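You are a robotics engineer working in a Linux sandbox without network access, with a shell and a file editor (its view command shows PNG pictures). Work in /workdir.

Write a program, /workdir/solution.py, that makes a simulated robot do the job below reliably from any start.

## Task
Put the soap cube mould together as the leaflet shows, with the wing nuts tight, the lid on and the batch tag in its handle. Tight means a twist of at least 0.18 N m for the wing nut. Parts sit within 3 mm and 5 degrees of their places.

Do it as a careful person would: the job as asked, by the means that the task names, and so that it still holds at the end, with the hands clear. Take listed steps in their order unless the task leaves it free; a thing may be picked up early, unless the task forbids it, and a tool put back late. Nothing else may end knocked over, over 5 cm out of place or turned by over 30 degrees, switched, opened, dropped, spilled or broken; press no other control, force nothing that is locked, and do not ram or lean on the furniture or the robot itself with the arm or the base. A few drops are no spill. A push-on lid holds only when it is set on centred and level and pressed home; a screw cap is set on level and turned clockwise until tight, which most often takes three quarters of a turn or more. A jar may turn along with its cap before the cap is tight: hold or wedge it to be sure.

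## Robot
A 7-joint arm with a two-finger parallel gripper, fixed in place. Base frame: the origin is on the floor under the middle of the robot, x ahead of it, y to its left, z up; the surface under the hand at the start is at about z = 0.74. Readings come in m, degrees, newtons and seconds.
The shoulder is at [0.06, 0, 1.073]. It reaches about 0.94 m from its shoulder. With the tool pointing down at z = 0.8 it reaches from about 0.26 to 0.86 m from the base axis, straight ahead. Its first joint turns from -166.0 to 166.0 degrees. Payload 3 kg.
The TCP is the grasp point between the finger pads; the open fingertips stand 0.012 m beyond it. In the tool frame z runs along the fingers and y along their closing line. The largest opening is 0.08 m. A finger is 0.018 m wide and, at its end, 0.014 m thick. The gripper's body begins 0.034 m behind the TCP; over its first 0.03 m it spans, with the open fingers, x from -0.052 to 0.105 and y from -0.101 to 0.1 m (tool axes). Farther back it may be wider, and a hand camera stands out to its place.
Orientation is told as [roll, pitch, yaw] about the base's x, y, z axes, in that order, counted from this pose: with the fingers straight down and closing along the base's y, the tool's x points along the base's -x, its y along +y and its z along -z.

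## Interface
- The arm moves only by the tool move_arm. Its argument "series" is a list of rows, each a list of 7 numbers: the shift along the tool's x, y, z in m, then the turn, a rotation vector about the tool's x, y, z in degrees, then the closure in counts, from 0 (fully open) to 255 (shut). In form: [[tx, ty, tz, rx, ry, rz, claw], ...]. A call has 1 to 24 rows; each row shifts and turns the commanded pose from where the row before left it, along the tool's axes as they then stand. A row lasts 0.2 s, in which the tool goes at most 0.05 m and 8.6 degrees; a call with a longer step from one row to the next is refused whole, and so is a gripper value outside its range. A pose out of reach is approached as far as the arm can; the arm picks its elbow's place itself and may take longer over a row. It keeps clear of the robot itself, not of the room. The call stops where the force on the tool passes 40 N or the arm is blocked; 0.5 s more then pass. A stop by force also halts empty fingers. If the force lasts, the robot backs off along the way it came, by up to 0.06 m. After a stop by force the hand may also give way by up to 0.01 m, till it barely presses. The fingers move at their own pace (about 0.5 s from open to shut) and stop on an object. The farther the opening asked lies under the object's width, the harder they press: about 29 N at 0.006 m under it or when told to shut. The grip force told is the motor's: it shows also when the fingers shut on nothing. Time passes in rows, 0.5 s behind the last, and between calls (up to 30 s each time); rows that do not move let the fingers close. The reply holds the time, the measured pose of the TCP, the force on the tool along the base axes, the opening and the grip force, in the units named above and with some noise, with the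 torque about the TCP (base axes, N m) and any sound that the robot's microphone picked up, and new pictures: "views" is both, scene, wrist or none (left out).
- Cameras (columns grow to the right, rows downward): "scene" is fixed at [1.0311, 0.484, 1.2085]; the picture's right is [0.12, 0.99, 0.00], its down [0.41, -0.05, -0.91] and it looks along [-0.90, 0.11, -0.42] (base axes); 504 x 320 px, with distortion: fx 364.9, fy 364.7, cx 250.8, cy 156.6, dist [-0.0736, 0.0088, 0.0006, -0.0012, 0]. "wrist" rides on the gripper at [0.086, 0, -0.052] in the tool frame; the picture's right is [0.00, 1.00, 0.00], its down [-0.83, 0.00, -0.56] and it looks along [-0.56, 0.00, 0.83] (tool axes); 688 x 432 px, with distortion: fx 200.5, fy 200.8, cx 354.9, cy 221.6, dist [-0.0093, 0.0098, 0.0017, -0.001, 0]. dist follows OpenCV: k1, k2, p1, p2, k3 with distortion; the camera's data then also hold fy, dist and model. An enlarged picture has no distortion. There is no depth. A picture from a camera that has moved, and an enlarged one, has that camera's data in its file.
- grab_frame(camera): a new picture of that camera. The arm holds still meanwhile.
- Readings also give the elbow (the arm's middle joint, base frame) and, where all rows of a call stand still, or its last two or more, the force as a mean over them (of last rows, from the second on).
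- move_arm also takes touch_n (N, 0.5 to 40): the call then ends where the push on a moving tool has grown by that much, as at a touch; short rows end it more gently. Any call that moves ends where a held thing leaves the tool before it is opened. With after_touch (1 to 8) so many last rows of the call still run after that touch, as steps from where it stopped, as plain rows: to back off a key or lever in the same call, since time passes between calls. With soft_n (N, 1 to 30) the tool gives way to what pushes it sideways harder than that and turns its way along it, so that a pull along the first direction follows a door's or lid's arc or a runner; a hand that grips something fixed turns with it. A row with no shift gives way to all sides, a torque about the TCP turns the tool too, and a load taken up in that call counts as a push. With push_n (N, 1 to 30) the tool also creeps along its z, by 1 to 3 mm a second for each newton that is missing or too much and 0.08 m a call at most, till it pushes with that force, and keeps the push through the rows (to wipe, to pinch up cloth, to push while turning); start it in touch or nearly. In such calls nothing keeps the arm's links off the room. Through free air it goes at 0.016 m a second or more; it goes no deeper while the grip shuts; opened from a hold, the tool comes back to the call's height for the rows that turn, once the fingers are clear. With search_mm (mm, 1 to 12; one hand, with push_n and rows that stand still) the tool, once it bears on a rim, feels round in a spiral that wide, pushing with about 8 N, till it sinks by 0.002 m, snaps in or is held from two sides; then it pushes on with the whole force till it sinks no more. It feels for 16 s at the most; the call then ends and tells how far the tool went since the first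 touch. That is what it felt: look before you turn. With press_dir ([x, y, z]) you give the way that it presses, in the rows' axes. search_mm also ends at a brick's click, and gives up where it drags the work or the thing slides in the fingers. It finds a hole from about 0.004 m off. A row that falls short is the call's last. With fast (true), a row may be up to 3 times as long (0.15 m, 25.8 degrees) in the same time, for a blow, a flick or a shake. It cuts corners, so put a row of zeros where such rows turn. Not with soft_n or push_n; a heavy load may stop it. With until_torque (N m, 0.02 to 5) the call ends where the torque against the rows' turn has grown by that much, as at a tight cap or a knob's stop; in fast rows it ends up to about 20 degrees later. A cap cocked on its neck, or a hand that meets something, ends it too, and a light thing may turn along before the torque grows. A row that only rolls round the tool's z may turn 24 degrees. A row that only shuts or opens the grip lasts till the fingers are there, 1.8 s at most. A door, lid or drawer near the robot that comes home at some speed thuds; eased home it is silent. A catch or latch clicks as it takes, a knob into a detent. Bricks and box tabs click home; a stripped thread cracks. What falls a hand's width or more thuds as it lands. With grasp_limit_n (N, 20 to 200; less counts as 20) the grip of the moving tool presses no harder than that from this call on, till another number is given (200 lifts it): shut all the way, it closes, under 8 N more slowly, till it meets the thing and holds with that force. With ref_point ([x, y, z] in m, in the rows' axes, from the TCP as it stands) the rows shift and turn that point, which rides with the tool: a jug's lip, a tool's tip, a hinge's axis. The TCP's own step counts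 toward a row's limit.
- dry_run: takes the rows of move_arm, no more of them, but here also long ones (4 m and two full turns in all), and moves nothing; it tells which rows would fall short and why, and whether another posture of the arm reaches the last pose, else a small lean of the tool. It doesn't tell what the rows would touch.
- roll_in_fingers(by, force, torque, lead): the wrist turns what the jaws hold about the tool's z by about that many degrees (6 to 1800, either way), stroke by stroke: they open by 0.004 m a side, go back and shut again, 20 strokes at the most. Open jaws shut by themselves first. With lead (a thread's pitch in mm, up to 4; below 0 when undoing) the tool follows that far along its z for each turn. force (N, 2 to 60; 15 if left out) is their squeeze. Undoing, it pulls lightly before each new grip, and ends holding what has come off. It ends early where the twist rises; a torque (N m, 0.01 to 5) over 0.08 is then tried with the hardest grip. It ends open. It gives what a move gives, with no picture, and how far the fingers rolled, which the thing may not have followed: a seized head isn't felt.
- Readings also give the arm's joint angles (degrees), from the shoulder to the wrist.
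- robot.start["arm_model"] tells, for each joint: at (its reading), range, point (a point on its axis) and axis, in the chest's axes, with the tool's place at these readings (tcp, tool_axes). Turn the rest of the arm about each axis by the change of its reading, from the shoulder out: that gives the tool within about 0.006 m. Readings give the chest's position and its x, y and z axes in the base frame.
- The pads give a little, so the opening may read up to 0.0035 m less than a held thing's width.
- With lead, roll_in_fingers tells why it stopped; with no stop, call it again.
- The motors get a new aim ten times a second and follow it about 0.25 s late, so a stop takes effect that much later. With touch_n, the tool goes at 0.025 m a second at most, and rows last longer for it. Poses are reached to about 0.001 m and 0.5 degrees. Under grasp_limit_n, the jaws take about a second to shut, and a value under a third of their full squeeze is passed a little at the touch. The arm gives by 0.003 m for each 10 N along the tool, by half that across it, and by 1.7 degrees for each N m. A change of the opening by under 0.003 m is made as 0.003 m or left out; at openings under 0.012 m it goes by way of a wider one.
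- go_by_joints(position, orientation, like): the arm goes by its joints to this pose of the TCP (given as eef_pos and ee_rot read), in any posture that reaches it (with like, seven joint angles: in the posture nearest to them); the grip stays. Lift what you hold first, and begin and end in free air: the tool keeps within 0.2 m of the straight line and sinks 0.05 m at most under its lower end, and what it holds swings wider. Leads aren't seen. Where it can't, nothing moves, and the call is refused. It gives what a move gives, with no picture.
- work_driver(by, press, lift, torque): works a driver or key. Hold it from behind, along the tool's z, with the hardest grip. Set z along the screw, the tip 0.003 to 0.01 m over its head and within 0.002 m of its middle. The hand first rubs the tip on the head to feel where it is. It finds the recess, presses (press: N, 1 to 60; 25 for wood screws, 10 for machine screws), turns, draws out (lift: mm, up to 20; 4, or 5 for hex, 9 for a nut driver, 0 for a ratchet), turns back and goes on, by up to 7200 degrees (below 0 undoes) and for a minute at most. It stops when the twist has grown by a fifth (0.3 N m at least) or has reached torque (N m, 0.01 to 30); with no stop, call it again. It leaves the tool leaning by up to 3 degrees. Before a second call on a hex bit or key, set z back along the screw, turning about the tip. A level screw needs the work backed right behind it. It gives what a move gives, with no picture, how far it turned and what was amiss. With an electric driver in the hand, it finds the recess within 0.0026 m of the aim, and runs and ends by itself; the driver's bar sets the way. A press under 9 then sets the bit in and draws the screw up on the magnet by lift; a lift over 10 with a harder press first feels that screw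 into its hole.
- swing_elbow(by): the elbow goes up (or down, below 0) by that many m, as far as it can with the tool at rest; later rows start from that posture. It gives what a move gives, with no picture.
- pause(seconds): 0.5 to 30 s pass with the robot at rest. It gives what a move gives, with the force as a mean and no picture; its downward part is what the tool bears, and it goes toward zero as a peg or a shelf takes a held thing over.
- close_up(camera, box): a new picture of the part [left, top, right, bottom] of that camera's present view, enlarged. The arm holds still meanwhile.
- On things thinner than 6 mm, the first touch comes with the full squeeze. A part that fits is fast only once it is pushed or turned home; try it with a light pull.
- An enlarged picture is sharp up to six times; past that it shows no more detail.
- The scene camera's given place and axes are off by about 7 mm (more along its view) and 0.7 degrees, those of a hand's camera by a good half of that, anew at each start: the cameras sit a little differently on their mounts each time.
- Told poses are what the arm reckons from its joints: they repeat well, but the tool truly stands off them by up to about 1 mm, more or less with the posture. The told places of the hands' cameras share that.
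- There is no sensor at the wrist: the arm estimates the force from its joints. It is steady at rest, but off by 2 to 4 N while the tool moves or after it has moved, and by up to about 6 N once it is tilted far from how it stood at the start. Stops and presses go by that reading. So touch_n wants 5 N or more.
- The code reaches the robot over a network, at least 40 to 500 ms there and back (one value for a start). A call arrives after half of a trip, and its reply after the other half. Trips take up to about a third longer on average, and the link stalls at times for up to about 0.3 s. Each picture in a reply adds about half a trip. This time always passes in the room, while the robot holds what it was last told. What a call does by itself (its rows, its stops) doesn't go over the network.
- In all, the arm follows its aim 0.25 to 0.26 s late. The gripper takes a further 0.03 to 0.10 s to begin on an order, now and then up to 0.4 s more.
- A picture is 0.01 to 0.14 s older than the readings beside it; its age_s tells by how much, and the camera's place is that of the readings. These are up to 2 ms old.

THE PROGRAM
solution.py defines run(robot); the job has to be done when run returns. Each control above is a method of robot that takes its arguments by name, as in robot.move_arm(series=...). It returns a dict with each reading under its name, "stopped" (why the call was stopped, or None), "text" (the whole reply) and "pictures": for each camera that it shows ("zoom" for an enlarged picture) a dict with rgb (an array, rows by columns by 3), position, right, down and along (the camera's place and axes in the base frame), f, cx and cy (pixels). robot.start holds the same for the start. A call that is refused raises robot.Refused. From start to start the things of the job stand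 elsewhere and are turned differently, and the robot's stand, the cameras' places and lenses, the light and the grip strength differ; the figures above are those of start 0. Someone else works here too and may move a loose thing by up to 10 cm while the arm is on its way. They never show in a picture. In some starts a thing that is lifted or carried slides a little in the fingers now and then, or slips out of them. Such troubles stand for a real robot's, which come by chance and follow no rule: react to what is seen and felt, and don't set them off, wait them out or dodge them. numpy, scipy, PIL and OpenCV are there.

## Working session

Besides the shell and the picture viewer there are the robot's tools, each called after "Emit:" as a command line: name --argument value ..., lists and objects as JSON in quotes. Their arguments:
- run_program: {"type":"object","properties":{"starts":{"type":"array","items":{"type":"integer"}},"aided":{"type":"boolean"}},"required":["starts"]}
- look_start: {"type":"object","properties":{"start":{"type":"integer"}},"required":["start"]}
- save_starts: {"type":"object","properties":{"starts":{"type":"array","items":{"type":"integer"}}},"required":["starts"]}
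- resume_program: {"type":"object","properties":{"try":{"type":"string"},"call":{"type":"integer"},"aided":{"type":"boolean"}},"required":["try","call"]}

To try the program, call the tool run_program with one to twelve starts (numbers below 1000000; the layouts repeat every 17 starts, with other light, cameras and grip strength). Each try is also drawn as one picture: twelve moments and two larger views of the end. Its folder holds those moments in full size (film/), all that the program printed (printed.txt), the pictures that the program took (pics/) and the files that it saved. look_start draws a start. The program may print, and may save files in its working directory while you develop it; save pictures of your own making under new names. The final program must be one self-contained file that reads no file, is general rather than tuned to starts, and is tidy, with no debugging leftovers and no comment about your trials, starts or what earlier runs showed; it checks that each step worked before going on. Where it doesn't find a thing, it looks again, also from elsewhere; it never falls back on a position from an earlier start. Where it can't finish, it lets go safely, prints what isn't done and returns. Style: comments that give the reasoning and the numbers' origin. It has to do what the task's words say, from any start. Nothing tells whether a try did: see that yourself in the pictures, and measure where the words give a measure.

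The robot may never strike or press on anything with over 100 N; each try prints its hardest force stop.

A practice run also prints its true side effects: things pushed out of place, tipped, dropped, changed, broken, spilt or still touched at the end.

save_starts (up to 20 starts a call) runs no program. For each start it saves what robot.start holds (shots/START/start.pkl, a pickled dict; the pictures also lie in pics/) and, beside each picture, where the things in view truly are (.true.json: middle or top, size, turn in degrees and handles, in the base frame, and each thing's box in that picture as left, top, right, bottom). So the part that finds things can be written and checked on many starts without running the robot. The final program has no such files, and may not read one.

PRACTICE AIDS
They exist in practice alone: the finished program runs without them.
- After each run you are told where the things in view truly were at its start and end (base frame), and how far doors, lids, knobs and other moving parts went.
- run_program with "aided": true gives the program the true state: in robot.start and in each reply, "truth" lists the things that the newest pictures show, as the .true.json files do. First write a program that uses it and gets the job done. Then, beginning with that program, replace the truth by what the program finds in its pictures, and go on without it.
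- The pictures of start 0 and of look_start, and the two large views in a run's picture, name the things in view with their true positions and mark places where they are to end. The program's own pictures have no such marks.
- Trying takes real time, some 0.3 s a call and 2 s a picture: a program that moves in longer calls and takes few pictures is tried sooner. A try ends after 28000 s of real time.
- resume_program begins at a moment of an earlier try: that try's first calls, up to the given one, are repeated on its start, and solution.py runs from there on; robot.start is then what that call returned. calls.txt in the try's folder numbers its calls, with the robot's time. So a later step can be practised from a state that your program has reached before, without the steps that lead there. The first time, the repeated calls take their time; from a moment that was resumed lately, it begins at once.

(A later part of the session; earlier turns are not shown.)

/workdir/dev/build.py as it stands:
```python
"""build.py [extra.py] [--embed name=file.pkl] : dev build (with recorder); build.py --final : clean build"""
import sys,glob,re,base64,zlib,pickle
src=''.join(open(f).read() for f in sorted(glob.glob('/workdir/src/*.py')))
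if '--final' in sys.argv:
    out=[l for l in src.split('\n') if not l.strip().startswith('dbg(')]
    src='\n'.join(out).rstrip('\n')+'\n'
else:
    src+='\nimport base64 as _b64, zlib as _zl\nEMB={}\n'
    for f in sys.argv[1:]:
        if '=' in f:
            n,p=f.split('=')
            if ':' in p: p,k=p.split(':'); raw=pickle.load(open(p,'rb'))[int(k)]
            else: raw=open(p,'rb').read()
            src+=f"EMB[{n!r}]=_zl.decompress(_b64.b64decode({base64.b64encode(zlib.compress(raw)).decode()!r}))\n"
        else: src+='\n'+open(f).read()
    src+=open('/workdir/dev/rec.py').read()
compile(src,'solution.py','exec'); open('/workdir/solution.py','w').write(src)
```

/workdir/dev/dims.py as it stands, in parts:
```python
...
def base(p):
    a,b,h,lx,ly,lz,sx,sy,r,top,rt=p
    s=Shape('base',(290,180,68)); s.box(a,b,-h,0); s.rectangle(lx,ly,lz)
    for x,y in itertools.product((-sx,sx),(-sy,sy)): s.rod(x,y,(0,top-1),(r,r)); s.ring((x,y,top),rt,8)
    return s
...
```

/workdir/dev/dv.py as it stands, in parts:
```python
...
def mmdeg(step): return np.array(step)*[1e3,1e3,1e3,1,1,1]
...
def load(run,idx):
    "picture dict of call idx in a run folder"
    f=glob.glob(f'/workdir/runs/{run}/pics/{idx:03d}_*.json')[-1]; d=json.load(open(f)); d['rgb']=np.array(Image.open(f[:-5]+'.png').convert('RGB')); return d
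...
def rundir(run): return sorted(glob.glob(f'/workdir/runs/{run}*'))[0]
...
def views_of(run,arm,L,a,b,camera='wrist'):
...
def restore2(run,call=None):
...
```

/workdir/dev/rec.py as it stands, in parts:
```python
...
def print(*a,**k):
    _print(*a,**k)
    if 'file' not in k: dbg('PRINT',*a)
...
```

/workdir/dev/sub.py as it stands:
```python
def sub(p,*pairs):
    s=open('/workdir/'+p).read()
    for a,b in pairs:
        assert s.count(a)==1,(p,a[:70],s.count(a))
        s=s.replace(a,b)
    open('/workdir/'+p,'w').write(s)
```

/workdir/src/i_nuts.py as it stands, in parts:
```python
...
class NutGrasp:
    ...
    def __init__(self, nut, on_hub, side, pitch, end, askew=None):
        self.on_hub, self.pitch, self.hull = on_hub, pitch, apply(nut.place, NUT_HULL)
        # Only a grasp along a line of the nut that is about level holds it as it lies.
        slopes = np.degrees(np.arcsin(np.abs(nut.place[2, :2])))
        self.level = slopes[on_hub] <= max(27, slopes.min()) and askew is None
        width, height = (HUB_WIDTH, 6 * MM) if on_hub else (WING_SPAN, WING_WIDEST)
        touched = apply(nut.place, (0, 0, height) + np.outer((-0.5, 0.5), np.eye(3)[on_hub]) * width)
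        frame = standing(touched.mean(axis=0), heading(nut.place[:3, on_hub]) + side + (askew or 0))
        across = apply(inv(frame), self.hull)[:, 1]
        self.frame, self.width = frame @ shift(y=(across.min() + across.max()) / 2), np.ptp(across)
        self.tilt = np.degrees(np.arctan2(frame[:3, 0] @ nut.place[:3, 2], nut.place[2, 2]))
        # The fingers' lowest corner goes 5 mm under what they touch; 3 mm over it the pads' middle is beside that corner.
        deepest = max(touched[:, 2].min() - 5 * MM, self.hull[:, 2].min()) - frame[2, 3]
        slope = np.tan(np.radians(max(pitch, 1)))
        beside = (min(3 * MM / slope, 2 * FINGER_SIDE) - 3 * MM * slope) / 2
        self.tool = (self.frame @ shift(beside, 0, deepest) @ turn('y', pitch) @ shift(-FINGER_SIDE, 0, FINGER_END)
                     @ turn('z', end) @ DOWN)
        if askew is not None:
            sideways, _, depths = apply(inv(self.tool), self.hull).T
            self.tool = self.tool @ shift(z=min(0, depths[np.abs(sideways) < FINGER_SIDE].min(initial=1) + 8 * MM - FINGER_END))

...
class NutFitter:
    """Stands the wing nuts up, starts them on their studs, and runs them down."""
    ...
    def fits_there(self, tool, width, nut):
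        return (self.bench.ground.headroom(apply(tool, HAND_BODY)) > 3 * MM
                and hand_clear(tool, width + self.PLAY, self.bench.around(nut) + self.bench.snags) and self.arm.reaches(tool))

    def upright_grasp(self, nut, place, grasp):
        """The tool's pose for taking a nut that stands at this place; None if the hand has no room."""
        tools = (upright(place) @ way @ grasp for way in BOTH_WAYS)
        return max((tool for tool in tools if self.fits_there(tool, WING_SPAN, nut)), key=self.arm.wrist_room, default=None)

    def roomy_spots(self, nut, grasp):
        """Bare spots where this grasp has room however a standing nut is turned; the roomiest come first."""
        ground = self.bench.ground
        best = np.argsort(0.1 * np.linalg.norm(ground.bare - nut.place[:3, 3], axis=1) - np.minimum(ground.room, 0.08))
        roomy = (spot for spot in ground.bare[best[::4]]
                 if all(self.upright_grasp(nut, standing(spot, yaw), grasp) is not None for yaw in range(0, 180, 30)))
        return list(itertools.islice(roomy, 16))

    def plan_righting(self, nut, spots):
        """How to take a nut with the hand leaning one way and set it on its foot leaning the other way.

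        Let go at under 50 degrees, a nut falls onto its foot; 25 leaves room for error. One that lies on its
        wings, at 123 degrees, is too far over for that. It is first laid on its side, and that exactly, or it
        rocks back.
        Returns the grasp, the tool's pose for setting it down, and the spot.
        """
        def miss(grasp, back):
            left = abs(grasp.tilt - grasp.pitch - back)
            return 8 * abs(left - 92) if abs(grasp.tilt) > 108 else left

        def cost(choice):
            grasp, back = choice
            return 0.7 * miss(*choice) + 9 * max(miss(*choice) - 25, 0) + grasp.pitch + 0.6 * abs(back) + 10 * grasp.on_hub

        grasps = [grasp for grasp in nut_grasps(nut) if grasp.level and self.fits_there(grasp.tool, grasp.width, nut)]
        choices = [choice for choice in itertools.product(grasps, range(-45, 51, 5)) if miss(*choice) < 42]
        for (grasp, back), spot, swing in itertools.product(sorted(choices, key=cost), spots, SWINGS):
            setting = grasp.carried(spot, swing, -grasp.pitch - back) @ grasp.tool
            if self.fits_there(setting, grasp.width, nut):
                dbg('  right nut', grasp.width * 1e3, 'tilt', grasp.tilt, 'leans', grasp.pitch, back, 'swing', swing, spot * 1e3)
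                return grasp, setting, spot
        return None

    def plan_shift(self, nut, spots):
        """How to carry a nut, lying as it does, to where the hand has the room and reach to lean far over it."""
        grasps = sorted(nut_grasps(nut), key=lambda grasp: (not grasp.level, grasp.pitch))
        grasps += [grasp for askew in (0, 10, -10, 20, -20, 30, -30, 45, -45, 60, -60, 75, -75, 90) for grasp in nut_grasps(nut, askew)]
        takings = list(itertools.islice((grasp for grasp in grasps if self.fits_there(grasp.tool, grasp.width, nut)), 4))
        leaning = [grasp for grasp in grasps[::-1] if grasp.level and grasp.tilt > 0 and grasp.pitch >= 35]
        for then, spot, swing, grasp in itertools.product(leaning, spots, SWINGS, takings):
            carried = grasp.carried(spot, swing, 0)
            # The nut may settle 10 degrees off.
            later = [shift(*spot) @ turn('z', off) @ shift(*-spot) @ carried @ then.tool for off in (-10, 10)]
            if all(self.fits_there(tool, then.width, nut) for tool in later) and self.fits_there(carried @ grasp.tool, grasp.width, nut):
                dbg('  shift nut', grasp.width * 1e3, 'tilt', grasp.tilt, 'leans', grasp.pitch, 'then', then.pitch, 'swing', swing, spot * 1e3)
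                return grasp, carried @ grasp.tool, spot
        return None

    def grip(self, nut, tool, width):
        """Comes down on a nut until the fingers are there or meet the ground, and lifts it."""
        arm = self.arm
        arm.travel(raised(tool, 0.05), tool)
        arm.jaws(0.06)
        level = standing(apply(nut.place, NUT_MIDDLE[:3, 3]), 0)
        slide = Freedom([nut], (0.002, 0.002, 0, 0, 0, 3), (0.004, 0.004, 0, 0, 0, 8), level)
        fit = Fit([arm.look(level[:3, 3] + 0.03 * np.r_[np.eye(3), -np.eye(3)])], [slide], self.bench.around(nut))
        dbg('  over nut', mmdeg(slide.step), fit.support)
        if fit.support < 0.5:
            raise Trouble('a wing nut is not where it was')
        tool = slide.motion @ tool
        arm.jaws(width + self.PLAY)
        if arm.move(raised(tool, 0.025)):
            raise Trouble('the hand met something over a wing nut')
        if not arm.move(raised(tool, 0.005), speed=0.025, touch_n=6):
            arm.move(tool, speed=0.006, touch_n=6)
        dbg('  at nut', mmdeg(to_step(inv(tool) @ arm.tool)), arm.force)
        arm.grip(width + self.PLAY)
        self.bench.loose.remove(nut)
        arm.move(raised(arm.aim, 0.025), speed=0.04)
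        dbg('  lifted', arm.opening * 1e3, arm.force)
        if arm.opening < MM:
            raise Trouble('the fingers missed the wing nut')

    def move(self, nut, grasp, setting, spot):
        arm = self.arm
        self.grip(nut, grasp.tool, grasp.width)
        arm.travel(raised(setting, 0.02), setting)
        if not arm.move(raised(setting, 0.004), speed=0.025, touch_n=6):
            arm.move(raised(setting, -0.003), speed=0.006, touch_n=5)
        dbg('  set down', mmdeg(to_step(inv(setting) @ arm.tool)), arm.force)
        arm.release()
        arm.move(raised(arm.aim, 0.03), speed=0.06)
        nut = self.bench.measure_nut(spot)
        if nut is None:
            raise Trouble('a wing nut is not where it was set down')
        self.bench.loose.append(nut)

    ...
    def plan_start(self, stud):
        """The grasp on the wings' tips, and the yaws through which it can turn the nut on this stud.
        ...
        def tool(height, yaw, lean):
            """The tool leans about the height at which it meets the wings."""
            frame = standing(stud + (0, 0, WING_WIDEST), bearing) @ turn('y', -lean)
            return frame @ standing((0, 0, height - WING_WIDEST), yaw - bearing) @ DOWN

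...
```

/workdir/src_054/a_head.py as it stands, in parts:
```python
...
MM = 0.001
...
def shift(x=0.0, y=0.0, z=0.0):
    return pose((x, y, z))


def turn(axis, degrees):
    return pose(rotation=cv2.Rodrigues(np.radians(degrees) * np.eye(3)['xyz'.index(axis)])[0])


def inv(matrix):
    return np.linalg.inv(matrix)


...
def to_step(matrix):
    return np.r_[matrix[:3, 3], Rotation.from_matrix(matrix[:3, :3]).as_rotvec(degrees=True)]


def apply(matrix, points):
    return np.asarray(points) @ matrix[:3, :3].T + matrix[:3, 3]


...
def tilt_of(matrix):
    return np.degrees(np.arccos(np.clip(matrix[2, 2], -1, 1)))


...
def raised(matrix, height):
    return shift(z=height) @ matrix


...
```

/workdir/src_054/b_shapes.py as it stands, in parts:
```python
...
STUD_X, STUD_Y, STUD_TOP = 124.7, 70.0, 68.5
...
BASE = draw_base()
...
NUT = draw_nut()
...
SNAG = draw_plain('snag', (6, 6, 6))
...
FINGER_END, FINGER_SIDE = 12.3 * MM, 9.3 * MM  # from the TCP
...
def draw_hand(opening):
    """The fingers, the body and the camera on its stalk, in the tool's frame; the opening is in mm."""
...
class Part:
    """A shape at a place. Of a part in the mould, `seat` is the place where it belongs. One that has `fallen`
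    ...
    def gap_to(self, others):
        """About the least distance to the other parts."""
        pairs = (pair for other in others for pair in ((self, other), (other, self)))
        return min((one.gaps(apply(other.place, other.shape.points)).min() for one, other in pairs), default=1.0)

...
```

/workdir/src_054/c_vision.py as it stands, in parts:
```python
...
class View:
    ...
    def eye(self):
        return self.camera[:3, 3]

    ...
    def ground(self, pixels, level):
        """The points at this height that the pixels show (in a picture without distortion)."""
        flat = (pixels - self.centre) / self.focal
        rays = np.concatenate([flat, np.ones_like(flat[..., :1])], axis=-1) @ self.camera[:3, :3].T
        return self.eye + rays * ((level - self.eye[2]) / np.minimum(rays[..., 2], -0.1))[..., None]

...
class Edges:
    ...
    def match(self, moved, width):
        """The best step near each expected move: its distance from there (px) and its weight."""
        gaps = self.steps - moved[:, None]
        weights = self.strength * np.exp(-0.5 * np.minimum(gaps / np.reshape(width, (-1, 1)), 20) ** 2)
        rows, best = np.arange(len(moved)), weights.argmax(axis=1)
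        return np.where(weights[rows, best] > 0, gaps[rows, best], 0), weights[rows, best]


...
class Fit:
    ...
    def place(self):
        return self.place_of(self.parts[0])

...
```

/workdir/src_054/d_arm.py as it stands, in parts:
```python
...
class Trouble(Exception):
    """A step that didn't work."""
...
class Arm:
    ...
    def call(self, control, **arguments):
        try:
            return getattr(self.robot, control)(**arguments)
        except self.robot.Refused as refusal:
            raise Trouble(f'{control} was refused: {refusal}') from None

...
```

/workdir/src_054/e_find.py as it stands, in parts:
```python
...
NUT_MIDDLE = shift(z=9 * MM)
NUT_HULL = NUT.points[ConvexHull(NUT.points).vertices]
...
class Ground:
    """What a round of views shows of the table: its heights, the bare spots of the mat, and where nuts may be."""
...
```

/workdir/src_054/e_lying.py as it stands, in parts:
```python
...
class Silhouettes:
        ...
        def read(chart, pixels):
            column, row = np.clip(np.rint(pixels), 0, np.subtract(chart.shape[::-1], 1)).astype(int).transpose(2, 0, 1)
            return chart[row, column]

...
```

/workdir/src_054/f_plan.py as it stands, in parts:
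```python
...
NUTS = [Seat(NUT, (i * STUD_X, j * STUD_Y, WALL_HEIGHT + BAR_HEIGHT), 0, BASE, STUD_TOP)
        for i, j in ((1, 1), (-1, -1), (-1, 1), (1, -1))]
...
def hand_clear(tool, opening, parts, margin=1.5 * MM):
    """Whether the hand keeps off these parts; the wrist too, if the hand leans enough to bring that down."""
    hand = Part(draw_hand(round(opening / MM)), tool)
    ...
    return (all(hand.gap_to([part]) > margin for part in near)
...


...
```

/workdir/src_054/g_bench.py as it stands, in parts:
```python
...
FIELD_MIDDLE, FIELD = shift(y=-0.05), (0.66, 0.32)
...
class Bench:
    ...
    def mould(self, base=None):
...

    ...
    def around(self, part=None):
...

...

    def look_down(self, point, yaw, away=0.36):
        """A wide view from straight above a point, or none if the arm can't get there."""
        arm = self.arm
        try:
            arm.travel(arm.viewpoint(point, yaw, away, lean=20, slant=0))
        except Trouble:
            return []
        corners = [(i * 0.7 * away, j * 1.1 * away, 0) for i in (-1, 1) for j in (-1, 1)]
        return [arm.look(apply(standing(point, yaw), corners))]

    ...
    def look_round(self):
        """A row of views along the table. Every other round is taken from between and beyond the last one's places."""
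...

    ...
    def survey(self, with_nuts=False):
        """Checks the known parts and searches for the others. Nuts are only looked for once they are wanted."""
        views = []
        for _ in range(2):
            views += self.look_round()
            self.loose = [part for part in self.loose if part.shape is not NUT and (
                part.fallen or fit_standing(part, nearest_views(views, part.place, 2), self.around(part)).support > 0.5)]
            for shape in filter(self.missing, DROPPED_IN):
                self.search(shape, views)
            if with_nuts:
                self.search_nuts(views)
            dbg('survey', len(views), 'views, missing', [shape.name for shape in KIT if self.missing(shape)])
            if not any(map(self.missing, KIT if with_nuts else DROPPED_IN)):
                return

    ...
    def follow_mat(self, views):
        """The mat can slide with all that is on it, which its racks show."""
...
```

```bash
cd /workdir && cat src/h_build.py
```

```text
# ------------------------------------------------------------------------- parts that drop into place

class Builder:
    """Takes the parts that drop into their seats, and puts them there."""
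    TOUCH = 10       # N; the force reading wanders by up to 4 N in a move
    HOME = 2.2 * MM  # the task allows 3 mm, and the height of a part's end is measured to about 0.8 mm
    # A part that catches is lifted a little and let down again, off by these (mm, mm, degrees). The arm
    # meets a pose to about 0.5 mm, which is about the play.
    NUDGES = 2 * ((0, 0, 0), (0, 0, 0), (0, 0, 0), (0, 0.7, 0), (0, -0.7, 0), (0.7, 0, 0), (-0.7, 0, 0), (0, 0, 0.4),
                  (0, 0, -0.4), (0.7, 0.7, 0), (-0.7, -0.7, 0), (0.7, -0.7, 0), (-0.7, 0.7, 0))
    # On the studs' ledge a part has 1.1 mm of play, twice that under it. Slid to and fro (mm along it, across it
    # and down, at 3 N a mm) it finds the way; the grip's give takes up half of such a stroke.
    ZIGZAG = ((0, 0, -1), (0, 2.5, -2), (0, -2.5, -2.5), (1.5, 2.5, -3), (1.5, -2.5, -3.5), (-1.5, 2.5, -4),
              (-1.5, -2.5, -4.5), (0, 0, -5))

    def __init__(self, arm, bench):
        self.arm, self.bench = arm, bench
        self.doubted = set()  # the kinds of part that seemed shifted, and have been searched for since

    def put_in(self, seat, again):
        """On a second try the seat is looked at first: the part may have slipped out of the fingers over it."""
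        arm, bench = self.arm, self.bench
        part = None
        if again:
            arm.travel(arm.overhead(max((bench.base @ seat.place @ way @ DOWN for way in BOTH_WAYS), key=arm.wrist_room)))
            part = self.take_home(seat, bench.see_in_seat(seat))
            if part is None:
                bench.survey()
        part = part or self.take_home(seat, self.fetch(seat))
        if part is None:
            raise Trouble(f'the {seat.shape.name} has not stayed in its seat')
        foot = standing((*part.place[:2, 3], seat.place[2, 3]), yaw_of(part.place))
        bench.built.append(Part(seat.shape, foot, seat.place))

    def take_home(self, seat, seen):
        """Grips a part that is seen to hang in its guides, and takes it the rest of the way.

        Returns it once it is home; None if there is none to be had there.
        """
        arm, bench = self.arm, self.bench
        for _ in range(4):
            if seen is None or seat.height_of(seen.place) < self.HOME:
                return seen
            part = Part(seat.shape, bench.base @ seen.place, fallen=True)
            planned = plan(arm, part, HOLDS[seat.shape], bench.base @ bench.target(seat), BOTH_WAYS[:1], 0, bench.obstacles())
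            if not planned:
                return None
            grasp, way = planned
            dbg('===== again', seat.shape.name, 'grasp', round(grasp.along * 1e3), grasp.pitch, grasp.roll, grasp.height * 1e3)
            self.close_on(part, grasp)
            if not arm.holds(grasp.width):
                arm.release()
                return None
            seen = self.insert(seat, way, *bench.see_in_hand(seat.shape, inv(grasp.tool)))
        raise Trouble(f'the {seat.shape.name} hangs in its guides')

    def fetch(self, seat):
        """Takes a part from the table to its seat. Returns what is seen in the seat afterwards."""
        bench = self.bench
        if seat.shape is LONG_WALL:
            self.make_room()
        # The fingers that reach past a bar's foot come to stand on the short wall, so it may be let go 7 mm early.
        target = raised(bench.base @ bench.target(seat), 0.007 if seat.shape is BAR else 0)

        def effort(part):
            """The upper of two goes first, then a fallen one, then one that needs no turning round, then the nearest."""
            swing = min(abs(wrap(yaw_of(target @ way) - yaw_of(part.place))) for way in seat.ways)
            on_top = any(other.stands_over(part.middle(), 0) and other.middle()[2] < part.middle()[2] for other in like)
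            return not on_top, not part.fallen, swing > 120, distance(part.place, target)

        like = [part for part in bench.loose if part.shape is seat.shape]
        if not like:
            raise Trouble(f'no {seat.shape.name} was found')
        part = min(like, key=effort)
        bench.loose.remove(part)
        moves = 0
        while not (planned := plan(self.arm, part, HOLDS[seat.shape], target, seat.ways, seat.entry, bench.obstacles())):
            moves += 1
            if moves > 4:
                raise Trouble(f'no grasp on the {seat.shape.name} serves at its seat')
            part = self.rearrange(part)
        grasp, way = planned
        dbg('=====', seat.shape.name, 'grasp', round(grasp.along * 1e3), grasp.pitch, grasp.roll, grasp.height * 1e3, 'yaw', round(tool_yaw(grasp.at(part))), 'way', yaw_of(way), 'fallen' * part.fallen, 't', self.arm.reply['t'])
        self.take(part, grasp)
        return self.insert(seat, way, *bench.bring(seat.shape, inv(grasp.tool), raised(bench.target(seat), seat.entry + 0.02) @ way))

    def make_room(self):
        """Beside a standing wall the hand can't get down to a bar, so such a bar is first laid across the other one."""
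        arm, bench = self.arm, self.bench
        walls = [Part(seat.shape, bench.base @ seat.place) for seat in WALLS_AND_DIVIDERS if seat.shape is LONG_WALL]
        bars = [part for part in bench.loose if part.shape is BAR]
        shut_in = [bar for bar in bars if not any(grasps_on(arm, bar, HOLDS[BAR], walls))]
        if len(shut_in) != 1 or len(bars) != 2:
            return
        bar, lower = shut_in[0], next(part for part in bars if part not in shut_in)
        # 7 mm off the middle, it is still well balanced, and the fingers pass the lower bar nearer to its own middle.
        target = lower.place @ shift(z=BAR_HEIGHT * MM) @ turn('z', 90) @ shift(0.007)
        bench.loose.remove(bar)
        planned = not lower.fallen and plan(arm, bar, HOLDS[BAR], target, BOTH_WAYS, 0, bench.obstacles())
        if not planned:
            bench.loose.append(self.rearrange(bar))
            return
        grasp, way = planned
        dbg('===== make room', round(grasp.along * 1e3), grasp.pitch, grasp.roll, grasp.height * 1e3)
        self.take(bar, grasp)
        tool = target @ way @ grasp.tool
        arm.travel(raised(tool, 0.015))
        if not arm.holds(grasp.width):
            raise Trouble('a clamp bar has slipped out of the fingers')
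        arm.move(raised(tool, -2 * MM), speed=0.025, touch_n=6)
        arm.release()
        bench.loose.append(Part(BAR, target @ way))

    def plan_lay_out(self, part):
        """How to take a part as it lies to the free end of the table.

        Lying on a face, it can only be pinched by its edges. It is left with its top over the table's edge, where
        the fingers get at both faces. A wall, bar or lid that is the right way up is set on its foot. Any other
        is let go leaning by 30 degrees, so that it falls on a face.
        Returns the part as a box, the grasp, the tool's pose for setting it down, and whether it lies on a face.
        """
        bench, shape = self.bench, part.shape
        for quarter, box, hold in boxes_of(part):
            on_face = quarter[2, 1] == 1 and shape is not BAR
            stays = on_face or quarter[2, 2] == 1 and shape not in RACKS
            yard = bench.table.place @ shift(max(0.07, box.shape.size[0] / 2 + 0.008), 0.035 if on_face else 0.09)
            # The plan leaves 12 mm under the part, which may slide or swivel in the fingers.
            target = yard @ shift(z=0.012) @ (turn('z', 180) if stays else turn('x', -30))
            if planned := plan(self.arm, box, hold, target, BOTH_WAYS[:1] if on_face else BOTH_WAYS, 0.03, bench.obstacles()):
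                grasp, way = planned
                dbg('===== lay out', shape.name, 'on face', on_face, 'stays', stays, 'grasp', round(grasp.along * 1e3), grasp.pitch, grasp.roll, grasp.height * 1e3, 'yaw', round(tool_yaw(grasp.at(box))))
                return box, grasp, target @ way @ grasp.tool, on_face
        return None

    def lay_out(self, box, grasp, setting, on_face):
        arm, bench = self.arm, self.bench
        self.take(box, grasp, by_edges=grasp.flat)
        arm.travel(raised(setting, 0.03), setting)
        arm.move(raised(setting, -0.018), speed=0.012, touch_n=6)
        dbg('  set down', mmdeg(to_step(inv(setting) @ arm.tool)), arm.force, arm.opening * 1e3)
        arm.release()
        if on_face:
            # Now that it lies flat, it is pinched afresh and slid out till its middle is 5 mm from the edge.
            arm.move(raised(setting, -0.019), speed=0.006, touch_n=5)
            arm.move(raised(arm.aim, 0.5 * MM))
            arm.grip(grasp.opening, gently=True)
            dbg('  pinched', arm.opening * 1e3, arm.force, arm.tool[2, 3] * 1e3)
            arm.move(shift(*-0.03 * bench.table.place[:3, 1]) @ arm.aim, speed=0.03, rest=1)
            arm.release()
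        arm.move(arm.aim @ shift(z=-0.03), speed=0.05)
        return (setting @ inv(grasp.tool))[:3, 3]

    def plan_drag(self, part):
        """The shortest slide that leaves a part level with room for a grasp, and the tool's pose for pressing on its top."""
        arm, bench, obstacles = self.arm, self.bench, self.bench.obstacles()
        _, box, hold = next(boxes_of(part))
        dip = min(part.gap_to(obstacles), 0) - 2 * MM  # as measured, it may dip into what it lies on
        top = [apply(box.place, box.shape.size * (along, 0, 1)) for along in (0, 0.2, -0.2, 0.4, -0.4)]
        presses = [standing(point, yaw) @ turn('y', lean) @ shift(-np.sign(lean) * FINGER_SIDE, 0, FINGER_END) @ DOWN
                   for point, lean, yaw in itertools.product(top, (0, 12, -12, 24, -24, 36, -36), range(0, 360, 15))]
        presses = [tool for tool in presses if hand_clear(tool, 0, obstacles, MM) and arm.reaches(tool)]
        ways = [turn('z', yaw_of(box.place) + way)[:3, 0] for way in range(0, 360, 15)]

        @functools.lru_cache(None)
        def lying(way, steps):
            return levelled(box.moved(0.004 * steps * ways[way]), bench.grounds(), obstacles)

        @functools.lru_cache(None)
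        def passes(way, steps):
            slide = 0.004 * steps * ways[way]
            return not steps or (passes(way, steps - 1) and bench.on_table(part.middle() + slide, 0.05)
                                 and (part.moved(slide).gap_to(obstacles) > dip or lying(way, steps) is not None))

        def serves(way, steps):
            return (passes(way, steps) and lying(way, steps) is not None and is_borne(lying(way, steps), obstacles)
                    and any(grasps_on(arm, lying(way, steps), hold._replace(highers=hold.highers[-1:], rolls=(0,)), obstacles)))

        for least, way in itertools.product(range(3, 48, 2), range(len(ways))) if presses else ():
            if serves(way, least):
                # It goes up to 12 mm farther than it has to.
                steps = next(steps for steps in range(least + 3, 0, -1) if serves(way, steps))
                slides = np.outer(np.linspace(0.004, 0.004 * steps, 5), ways[way])
                for tool in presses:
                    if all(hand_clear(shift(*slide) @ tool, 0, obstacles, MM) for slide in slides) and arm.reaches(shift(*slides[-1]) @ tool):
                        dbg('===== drag', part.shape.name, 'by', slides[-1] * 1e3, 'lean', tilt_of(tool @ DOWN), 'yaw', tool_yaw(tool), 'at', apply(inv(box.place), tool[:3, 3]) * 1e3)
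                        return tool, slides[-1]
        return None

    def drag(self, tool, slide):
        """Slides a part along under the shut fingers, whose rubber holds it better than the ground does."""
        arm = self.arm
        arm.travel(arm.within_reach(raised(tool, 0.07)), tool)
        arm.jaws(0)
        arm.move(raised(tool, -0.005), speed=0.015, touch_n=6)
        dbg('  on top', mmdeg(to_step(inv(tool) @ arm.tool)), arm.force)
        arm.move(shift(*slide) @ arm.aim, speed=0.04, push_n=7)
        dbg('  dragged', (arm.tool[:3, 3] - tool[:3, 3]) * 1e3, arm.force)
        arm.aim = arm.tool
        arm.move(arm.within_reach(raised(arm.aim, 0.03)), speed=0.05)

    def rearrange(self, part):
        """Moves a part that no grasp takes to its seat as it lies. Returns it as it is found afterwards."""
        if planned := self.plan_lay_out(part):
            spot = self.lay_out(*planned)
        elif planned := self.plan_drag(part):
            self.drag(*planned)
            spot = part.middle() + planned[1]
        else:
            raise Trouble(f'the hand finds no room at the {part.shape.name}')
        found, support = self.bench.measure(part.shape, spot)
        if support < 0.6:
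            raise Trouble(f'the {part.shape.name} is not where it was moved to')
        return found

    def look_again(self, part, grasp):
        """A last look, from over everything and from beside the part: seen edge on, a plate doesn't show where it ends."""
        arm, tool = self.arm, grasp.at(part)
        lookouts = (shift(*side * part.place[:3, 1]) @ raised(tool, self.bench.mat[2, 3] + 0.13 - tool[2, 3]) for side in (-0.05, 0.05))
        arm.travel(arm.within_reach(min(lookouts, key=lambda pose: abs(arm.spare_reach(pose) - arm.EASY_SPARE))), tool)
        arm.jaws(0.05)
        fit = fit_standing(part, [arm.look(part.corners())], self.bench.around())
        dbg('  part ', mmdeg(fit.freedoms[0].step), fit.support, fit.cross_support, len(fit.weights))
        shifted = fit.cross_support < 0.66 and part.shape not in self.doubted
        if shifted or fit.support < 0.6 or abs(wrap(yaw_of(fit.place) - yaw_of(part.place))) > 90:
            self.doubted.add(part.shape)
            raise Trouble(f'the {part.shape.name} is not where it was')
        part.place = upright(fit.place)

    def close_on(self, part, grasp, by_edges=False):
        """Grips a part. For a pinch by its edges the fingers go on by up to 4.5 mm, till they meet the ground."""
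        arm, tool = self.arm, grasp.at(part)
        before = arm.within_reach(tool @ shift(z=-0.025))
        if part.fallen:
            arm.travel(arm.overhead(before), tool)
        arm.jaws(grasp.opening + (0 if grasp.flat else 0.08 * np.sin(np.radians(abs(grasp.roll)))))
        above = arm.within_reach(raised(before, 0.045))
        # The room round a fallen part is less well known, so there the whole way down ends at a touch.
        stopped = arm.move(above, before, **({'touch_n': 1.5 * self.TOUCH} if part.fallen else {}))
        if stopped or arm.move(tool, speed=0.025, touch_n=self.TOUCH, rest=1) and distance(arm.tool, tool) > 2 * MM:
            self.bench.snags.append(Part(SNAG, tool @ shift(y=grasp.opening / 2 + 0.007)))
            raise Trouble(f'the fingers met something beside the {part.shape.name}')
        if by_edges:
            arm.move(arm.within_reach(tool @ shift(z=4.5 * MM)), speed=0.006, touch_n=5)
            dbg('  at ground', mmdeg(to_step(inv(tool) @ arm.tool)), arm.force)
        arm.grip(grasp.opening, gently=by_edges)

    def take(self, part, grasp, by_edges=False):
        """Grips a part and lifts it clear."""
        arm = self.arm
        if not part.fallen:
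            self.look_again(part, grasp)
        self.close_on(part, grasp, by_edges)
        # A plate comes out of its rack the way that it leans.
        tool = grasp.at(part)
        held = tool @ inv(grasp.tool)
        up = (held if part.shape in RACKS and tilt_of(held) < 20 else np.eye(4))[:3, 2]
        arm.move(arm.within_reach(shift(*0.025 * up) @ arm.aim), speed=0.04)
        dbg('  lifted', arm.opening * 1e3, arm.force, arm.torque)
        if not arm.holds(grasp.width, 3 * MM if by_edges else 0):
            raise Trouble(f'the fingers missed the {part.shape.name}')
        if abs(tool[2, 1]) > 0.5:
            # The hand is turned upright before it goes over anything.
            arm.rise()
            arm.travel(arm.within_reach(tool_pose(arm.aim[:3, 3], tool_yaw(tool))))

    def insert(self, seat, way, base, in_hand):
        """Lowers the held part into its seat and lets go. Returns what is seen in the seat then.

        A part that catches at one end swivels between the pads under less force than the arm can feel.
        So it first goes slowly a little way into its guides, and goes on once both ends are seen to be in.
        """
        arm, bench = self.arm, self.bench

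        def lowest():
            """How low the part can go, if fingers that reach past its foot are to stay clear of what it will stand on."""
            return 1.2 * MM - apply(inv(in_hand), FINGER_CORNERS)[:, 2].min()

        def tool_over(height, nudge):
            off = standing((nudge[0] * MM, nudge[1] * MM, max(height, lowest())), nudge[2])
            return base @ bench.target(seat) @ off @ way @ inv(in_hand)

        def higher_end():
            return seat.height_of(inv(base) @ arm.tool @ in_hand)

        for nudge in self.NUDGES:
            height = min(higher_end(), seat.entry)
            inside = height < seat.past + 0.003
            start = min(height + 0.003, seat.past) if inside else height + 0.003
            arm.move(arm.within_reach(tool_over(start, nudge)), speed=0.06, rest=1)
            if inside:
                # A stop takes effect 0.25 s late, so the last of the way is slow.
                if not arm.move(tool_over(0.004, nudge), speed=0.025, touch_n=self.TOUCH):
                    arm.move(tool_over(-0.003, nudge), speed=0.01, touch_n=self.TOUCH)
            elif abs(height - seat.ledge) < 0.003:
                arm.move(*(tool_over(seat.ledge + z * MM, np.add(nudge, (x, y, 0))) for x, y, z in self.ZIGZAG), speed=0.007, rest=1)
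            else:
                arm.move(tool_over(seat.past, nudge), speed=0.012, touch_n=self.TOUCH)
            base, in_hand = bench.see_in_hand(seat.shape, in_hand)
            dbg('  down ', nudge, mmdeg(to_step(inv(base @ bench.target(seat) @ way) @ arm.tool @ in_hand)), arm.force, 'lowest', lowest() * 1e3)
            if higher_end() < max(lowest(), 0) + self.HOME:
                arm.release()
                arm.move(arm.within_reach(raised(arm.aim, 0.03)), arm.overhead(arm.aim), rest=1)
                return bench.see_in_seat(seat)
        arm.move(arm.within_reach(raised(arm.aim, seat.entry + 0.01 - higher_end())), speed=0.05)
        raise Trouble(f'the {seat.shape.name} would not go in')
```

```bash
cd /workdir && grep -n "SNAG" src/b_shapes.py && cp -r src src_056 && python3 - <<'EOF'
exec(open('/workdir/dev/sub.py').read())
sub('src/i_nuts.py',
("""        # The fingers' lowest corner goes 5 mm under what they touch; 3 mm over it the pads' middle is beside that corner.
        deepest = max(touched[:, 2].min() - 5 * MM, self.hull[:, 2].min()) - frame[2, 3]
        slope = np.tan(np.radians(max(pitch, 1)))
        beside = (min(3 * MM / slope, 2 * FINGER_SIDE) - 3 * MM * slope) / 2
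""","""        # The fingers' lowest corner goes 5 mm under what they touch, or else right to the ground.
        self.to_ground = touched[:, 2].min() - 5 * MM < self.hull[:, 2].min()
        deepest = max(touched[:, 2].min() - 5 * MM, self.hull[:, 2].min()) - frame[2, 3]
        # Leaning pads begin at that corner. The nut goes where their middle is 3 mm over it, or 2 mm at the ground.
        slope, over = np.tan(np.radians(max(pitch, 1))), (2 if self.to_ground else 3) * MM
        beside = (min(over / slope, 2 * FINGER_SIDE) - over * slope) / 2
"""),
("""    def upright_grasp(self, nut, place, grasp):""","""    def can_take(self, grasp, nut):
        \"\"\"Fingers that have to reach the ground must not land on the mat's edge or on a rack.\"\"\"
        return self.fits_there(grasp.tool, grasp.width, nut) and (
            not grasp.to_ground or hand_clear(raised(grasp.tool, 3.5 * MM), grasp.width + self.PLAY, self.bench.fixtures))

    def upright_grasp(self, nut, place, grasp):"""),
("if grasp.level and self.fits_there(grasp.tool, grasp.width, nut)]","if grasp.level and self.can_take(grasp, nut)]"),
("(grasp for grasp in grasps if self.fits_there(grasp.tool, grasp.width, nut)), 4)","(grasp for grasp in grasps if self.can_take(grasp, nut)), 4)"),
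("""    def grip(self, nut, tool, width):
""","""    def grip(self, nut, tool, width, to_ground=False):
"""),
("""            arm.move(tool, speed=0.006, touch_n=6)
        dbg('  at nut', mmdeg(to_step(inv(tool) @ arm.tool)), arm.force)
""","""            arm.move(raised(tool, -2 * MM * to_ground), speed=0.006, touch_n=5.5)
        dbg('  at nut', mmdeg(to_step(inv(tool) @ arm.tool)), arm.force)
        if to_ground and arm.tool[2, 3] > tool[2, 3] + 4 * MM:
            self.bench.note_snag(tool, width + self.PLAY)
            raise Trouble('the fingers met something beside a wing nut')
"""),
("self.grip(nut, grasp.tool, grasp.width)","self.grip(nut, grasp.tool, grasp.width, grasp.to_ground)"),
)
sub('src/h_build.py',("self.bench.snags.append(Part(SNAG, tool @ shift(y=grasp.opening / 2 + 0.007)))","self.bench.note_snag(tool, grasp.opening)"))
sub('src/g_bench.py',("""    def look_down(self, point""","""    def note_snag(self, tool, opening):
        \"\"\"Keeps later plans from putting a finger where one has met something.\"\"\"
        self.snags.append(Part(SNAG, tool @ shift(y=opening / 2 + 0.007)))

    def look_down(self, point"""),
("""            views += self.look_round()
            self.loose = [part""","""            views += self.look_round()
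            self.follow_mat(views)
            self.loose = [part"""))
EOF
cat > dev/t53.py <<'EOF'
# offline: nut plans at the recorded states, with and without the check against the fixtures
exec(open('/workdir/dev/dv.py').read())
import re
for d in sorted(glob.glob(f'/workdir/runs/{sys.argv[1]}*'))[int(sys.argv[2])::2]:
    run=os.path.basename(d); T=open(d+'/dbg.txt').read().split('\n'); call=lambda l:int(re.match(r'\[(\d+)',l)[1])
    sp=[call(l) for l in T if '] spots' in l]
    if not sp: continue
    S=pickle.load(open(d+'/states.pkl','rb')); a=max(c for c in S if c<=sp[0]); later=[c for c in sorted(S) if c>sp[0]]
    if not later: continue
    dbg=lambda *a:None
    arm,bench,L=restore2(run,later[0]); V=views_of(run,arm,L,a,sp[0])[-5:]
    m0=bench.fixtures[0].place.copy(); t0=time.time(); nuts=[p for p in bench.loose if p.shape is NUT]; bench.loose=[p for p in bench.loose if p.shape is not NUT]
    bench.follow_mat(V); print(run,'mat',mmdeg(to_step(inv(m0)@bench.fixtures[0].place)),round(time.time()-t0,1))
    bench.ground=Ground(V,bench.mat@FIELD_MIDDLE,FIELD,bench.white,bench.around()); bench.loose+=nuts
    F=NutFitter(arm,bench); g0=F.plan_start(bench.base@NUTS[1].place)[0]
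    for nut in sorted(nuts,key=lambda n:tilt_of(n.place)):
        if tilt_of(nut.place)>5 or F.upright_grasp(nut,nut.place,g0) is None:
            spots=F.roomy_spots(nut,g0); out=[]
            for strict in (0,1):
                F.can_take=(lambda g,n:NutFitter.can_take(F,g,n)) if strict else (lambda g,n:F.fits_there(g.tool,g.width,n))
                P=F.plan_righting(nut,spots); k='right'
                if not P: P=F.plan_shift(nut,spots); k='shift'
                out.append(P and f'{k} w{P[0].width*1e3:.0f} t{P[0].tilt:.0f} p{P[0].pitch} g{P[0].to_ground:d} gap{Part(draw_hand(round(P[0].width*1e3+9)),raised(P[0].tool,.0035)).gap_to(bench.fixtures)*1e3:.1f}')
            print('    tilt',round(tilt_of(nut.place)),out[0],'|',out[1] if out[0]!=out[1] else 'same',flush=True)
        bench.loose.remove(nut)
EOF
(python3 dev/t53.py 054 0 > /tmp/a0 2>&1 & python3 dev/t53.py 054 1 > /tmp/a1 2>&1; wait); cat /tmp/a0 /tmp/a1
```

```text
231:SNAG = draw_plain('snag', (6, 6, 6))
054_start100 mat [ 0.18  0.65 -0.   -0.   -0.   -0.11] 1.0
054_start102 mat [0.79 0.46 0.   0.   0.   0.09] 0.7
    tilt 95 right w32 t95 p25 g1 gap4.3 | same
054_start104 mat [ 0.33  0.24  0.    0.    0.   -0.06] 0.7
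    tilt 1 right w16 t0 p5 g0 gap5.6 | same
    tilt 121 right w33 t-121 p0 g1 gap4.9 | same
054_start106 mat [ 0.57 -0.09  0.    0.    0.    0.1 ] 0.8
    tilt 1 right w33 t1 p20 g0 gap13.6 | same
054_start108 mat [ 0.96 -0.17  0.    0.    0.   -0.13] 0.5
    tilt 1 right w16 t1 p0 g0 gap5.4 | same
054_start98 mat [ 1.57  0.34  0.    0.    0.   -0.03] 0.7
    tilt 0 right w33 t0 p5 g0 gap3.4 | same
    tilt 16 right w32 t0 p0 g0 gap2.3 | same
054_start101 mat [-0.95  0.32 -0.    0.    0.    0.01] 1.2
    tilt 18 right w16 t18 p0 g0 gap1.4 | same
    tilt 123 right w33 t-123 p0 g1 gap3.8 | same
    tilt 123 right w33 t-123 p0 g1 gap4.3 | same
054_start103 mat [-0.28  0.21 -0.   -0.   -0.    0.  ] 0.7
    tilt 38 right w17 t-36 p0 g0 gap-2.6 | same
054_start105 mat [ 1.01 -0.12  0.    0.    0.    0.05] 0.6
    tilt 1 right w33 t-0 p5 g0 gap3.5 | same
    tilt 95 right w32 t95 p20 g1 gap5.1 | same
    tilt 123 right w33 t-123 p0 g1 gap4.4 | same
054_start107 mat [ 1.13 -0.06  0.    0.    0.    0.05] 0.6
    tilt 95 right w32 t95 p25 g1 gap3.4 | same
    tilt 123 right w33 t-123 p0 g1 gap4.5 | same
054_start97 mat [1.07 0.21 0.   0.   0.   0.08] 0.4
    tilt 16 right w32 t6 p5 g0 gap2.3 | same
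    tilt 30 shift w18 t-27 p40 g0 gap9.4 | same
    tilt 38 right w32 t-36 p0 g0 gap3.1 | same
054_start99 mat [2.04 0.2  0.   0.   0.   0.03] 0.4
    tilt 0 right w16 t0 p0 g0 gap6.0 | same
    tilt 0 right w16 t0 p0 g0 gap5.5 | same
    tilt 36 right w16 t36 p0 g0 gap0.6 | same
```

```bash
cd /workdir && cat > dev/t54.py <<'EOF'
# offline: can a nut that fell near the mould be taken?
exec(open('/workdir/dev/dv.py').read())
import re
run=sys.argv[1]; d=rundir(run); T=open(d+'/dbg.txt').read().split('\n'); call=lambda l:int(re.match(r'\[(\d+)',l)[1])
sp=[call(l) for l in T if '] spots' in l]; S=pickle.load(open(d+'/states.pkl','rb')); a=max(c for c in S if c<=sp[0]); later=[c for c in sorted(S) if c>sp[0]]
dbg=lambda *a:None
arm,bench,L=restore2(run,later[0]); V=views_of(run,arm,L,a,sp[0])[-5:]
bench.loose=[p for p in bench.loose if p.shape is not NUT]
bench.ground=Ground(V,bench.mat@FIELD_MIDDLE,FIELD,bench.white,bench.around())
F=NutFitter(arm,bench); g0=F.plan_start(bench.base@NUTS[1].place)[0]
print(BASE.size,STUD_X,STUD_Y,bench.base[:3,3])
rng=np.random.default_rng(1)
for x,y in [(160,92),(150,0),(-150,60),(110,105),(-110,-105),(0,-105),(0,105),(170,-60),(-175,100)]:
    out=[]
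    for way in (np.eye(4),turn('y',95)@turn('z',108),turn('x',123)):
        pl=turn('z',rng.uniform(0,360))@way; pl=shift(*-apply(pl,NUT_MIDDLE[:3,3]))@pl; pl=raised(pl,-apply(pl,NUT_HULL)[:,2].min())
        nut=Part(NUT,bench.mat@shift(x*MM,y*MM)@pl); t0=time.time()
        if nut.gap_to(bench.mould())<0: out.append('inside'); continue
        bench.loose.append(nut)
        if tilt_of(nut.place)<5 and F.upright_grasp(nut,nut.place,g0) is not None: k='up'
        else:
            spots=F.roomy_spots(nut,g0); k='right' if F.plan_righting(nut,spots) else 'shift' if F.plan_shift(nut,spots) else 'NONE'
        bench.loose.remove(nut); out.append(f'{k}({time.time()-t0:.0f}s)')
    print((x,y),*out,flush=True)
EOF
(timeout 560 python3 dev/t54.py 054_start100 > /tmp/a0 2>&1 & timeout 560 python3 dev/t54.py 054_start104 > /tmp/a1 2>&1; wait); cat /tmp/a0 /tmp/a1; sed -n 1,60p src/b_shapes.py | grep -n "STUD\|BASE" 
```

```text
[0.29 0.18 0.07] 124.7 70.0 [0.11 0.63 0.77]
(160, 92) inside NONE(1s) NONE(1s)
(150, 0) inside inside inside
(-150, 60) inside inside inside
(110, 105) NONE(1s) NONE(1s) NONE(1s)
(-110, -105) NONE(3s) NONE(3s) inside
(0, -105) NONE(2s) inside shift(4s)
(0, 105) inside shift(4s) inside
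(170, -60) NONE(2s) shift(23s) NONE(3s)
(-175, 100) NONE(3s) shift(3s) shift(3s)
[0.29 0.18 0.07] 124.7 70.0 [0.18 0.72 0.77]
(160, 92) inside NONE(2s) NONE(2s)
(150, 0) inside inside inside
(-150, 60) inside inside inside
(110, 105) NONE(1s) NONE(1s) NONE(1s)
(-110, -105) NONE(3s) NONE(2s) inside
(0, -105) NONE(2s) inside shift(20s)
(0, 105) inside NONE(1s) inside
(170, -60) NONE(1s) NONE(3s) NONE(3s)
(-175, 100) NONE(2s) NONE(1s) NONE(30s)
```

```bash
cd /workdir && python3 dev/build.py && rm -rf src_057 && cp -r src src_057
```

```text
(no output)
```

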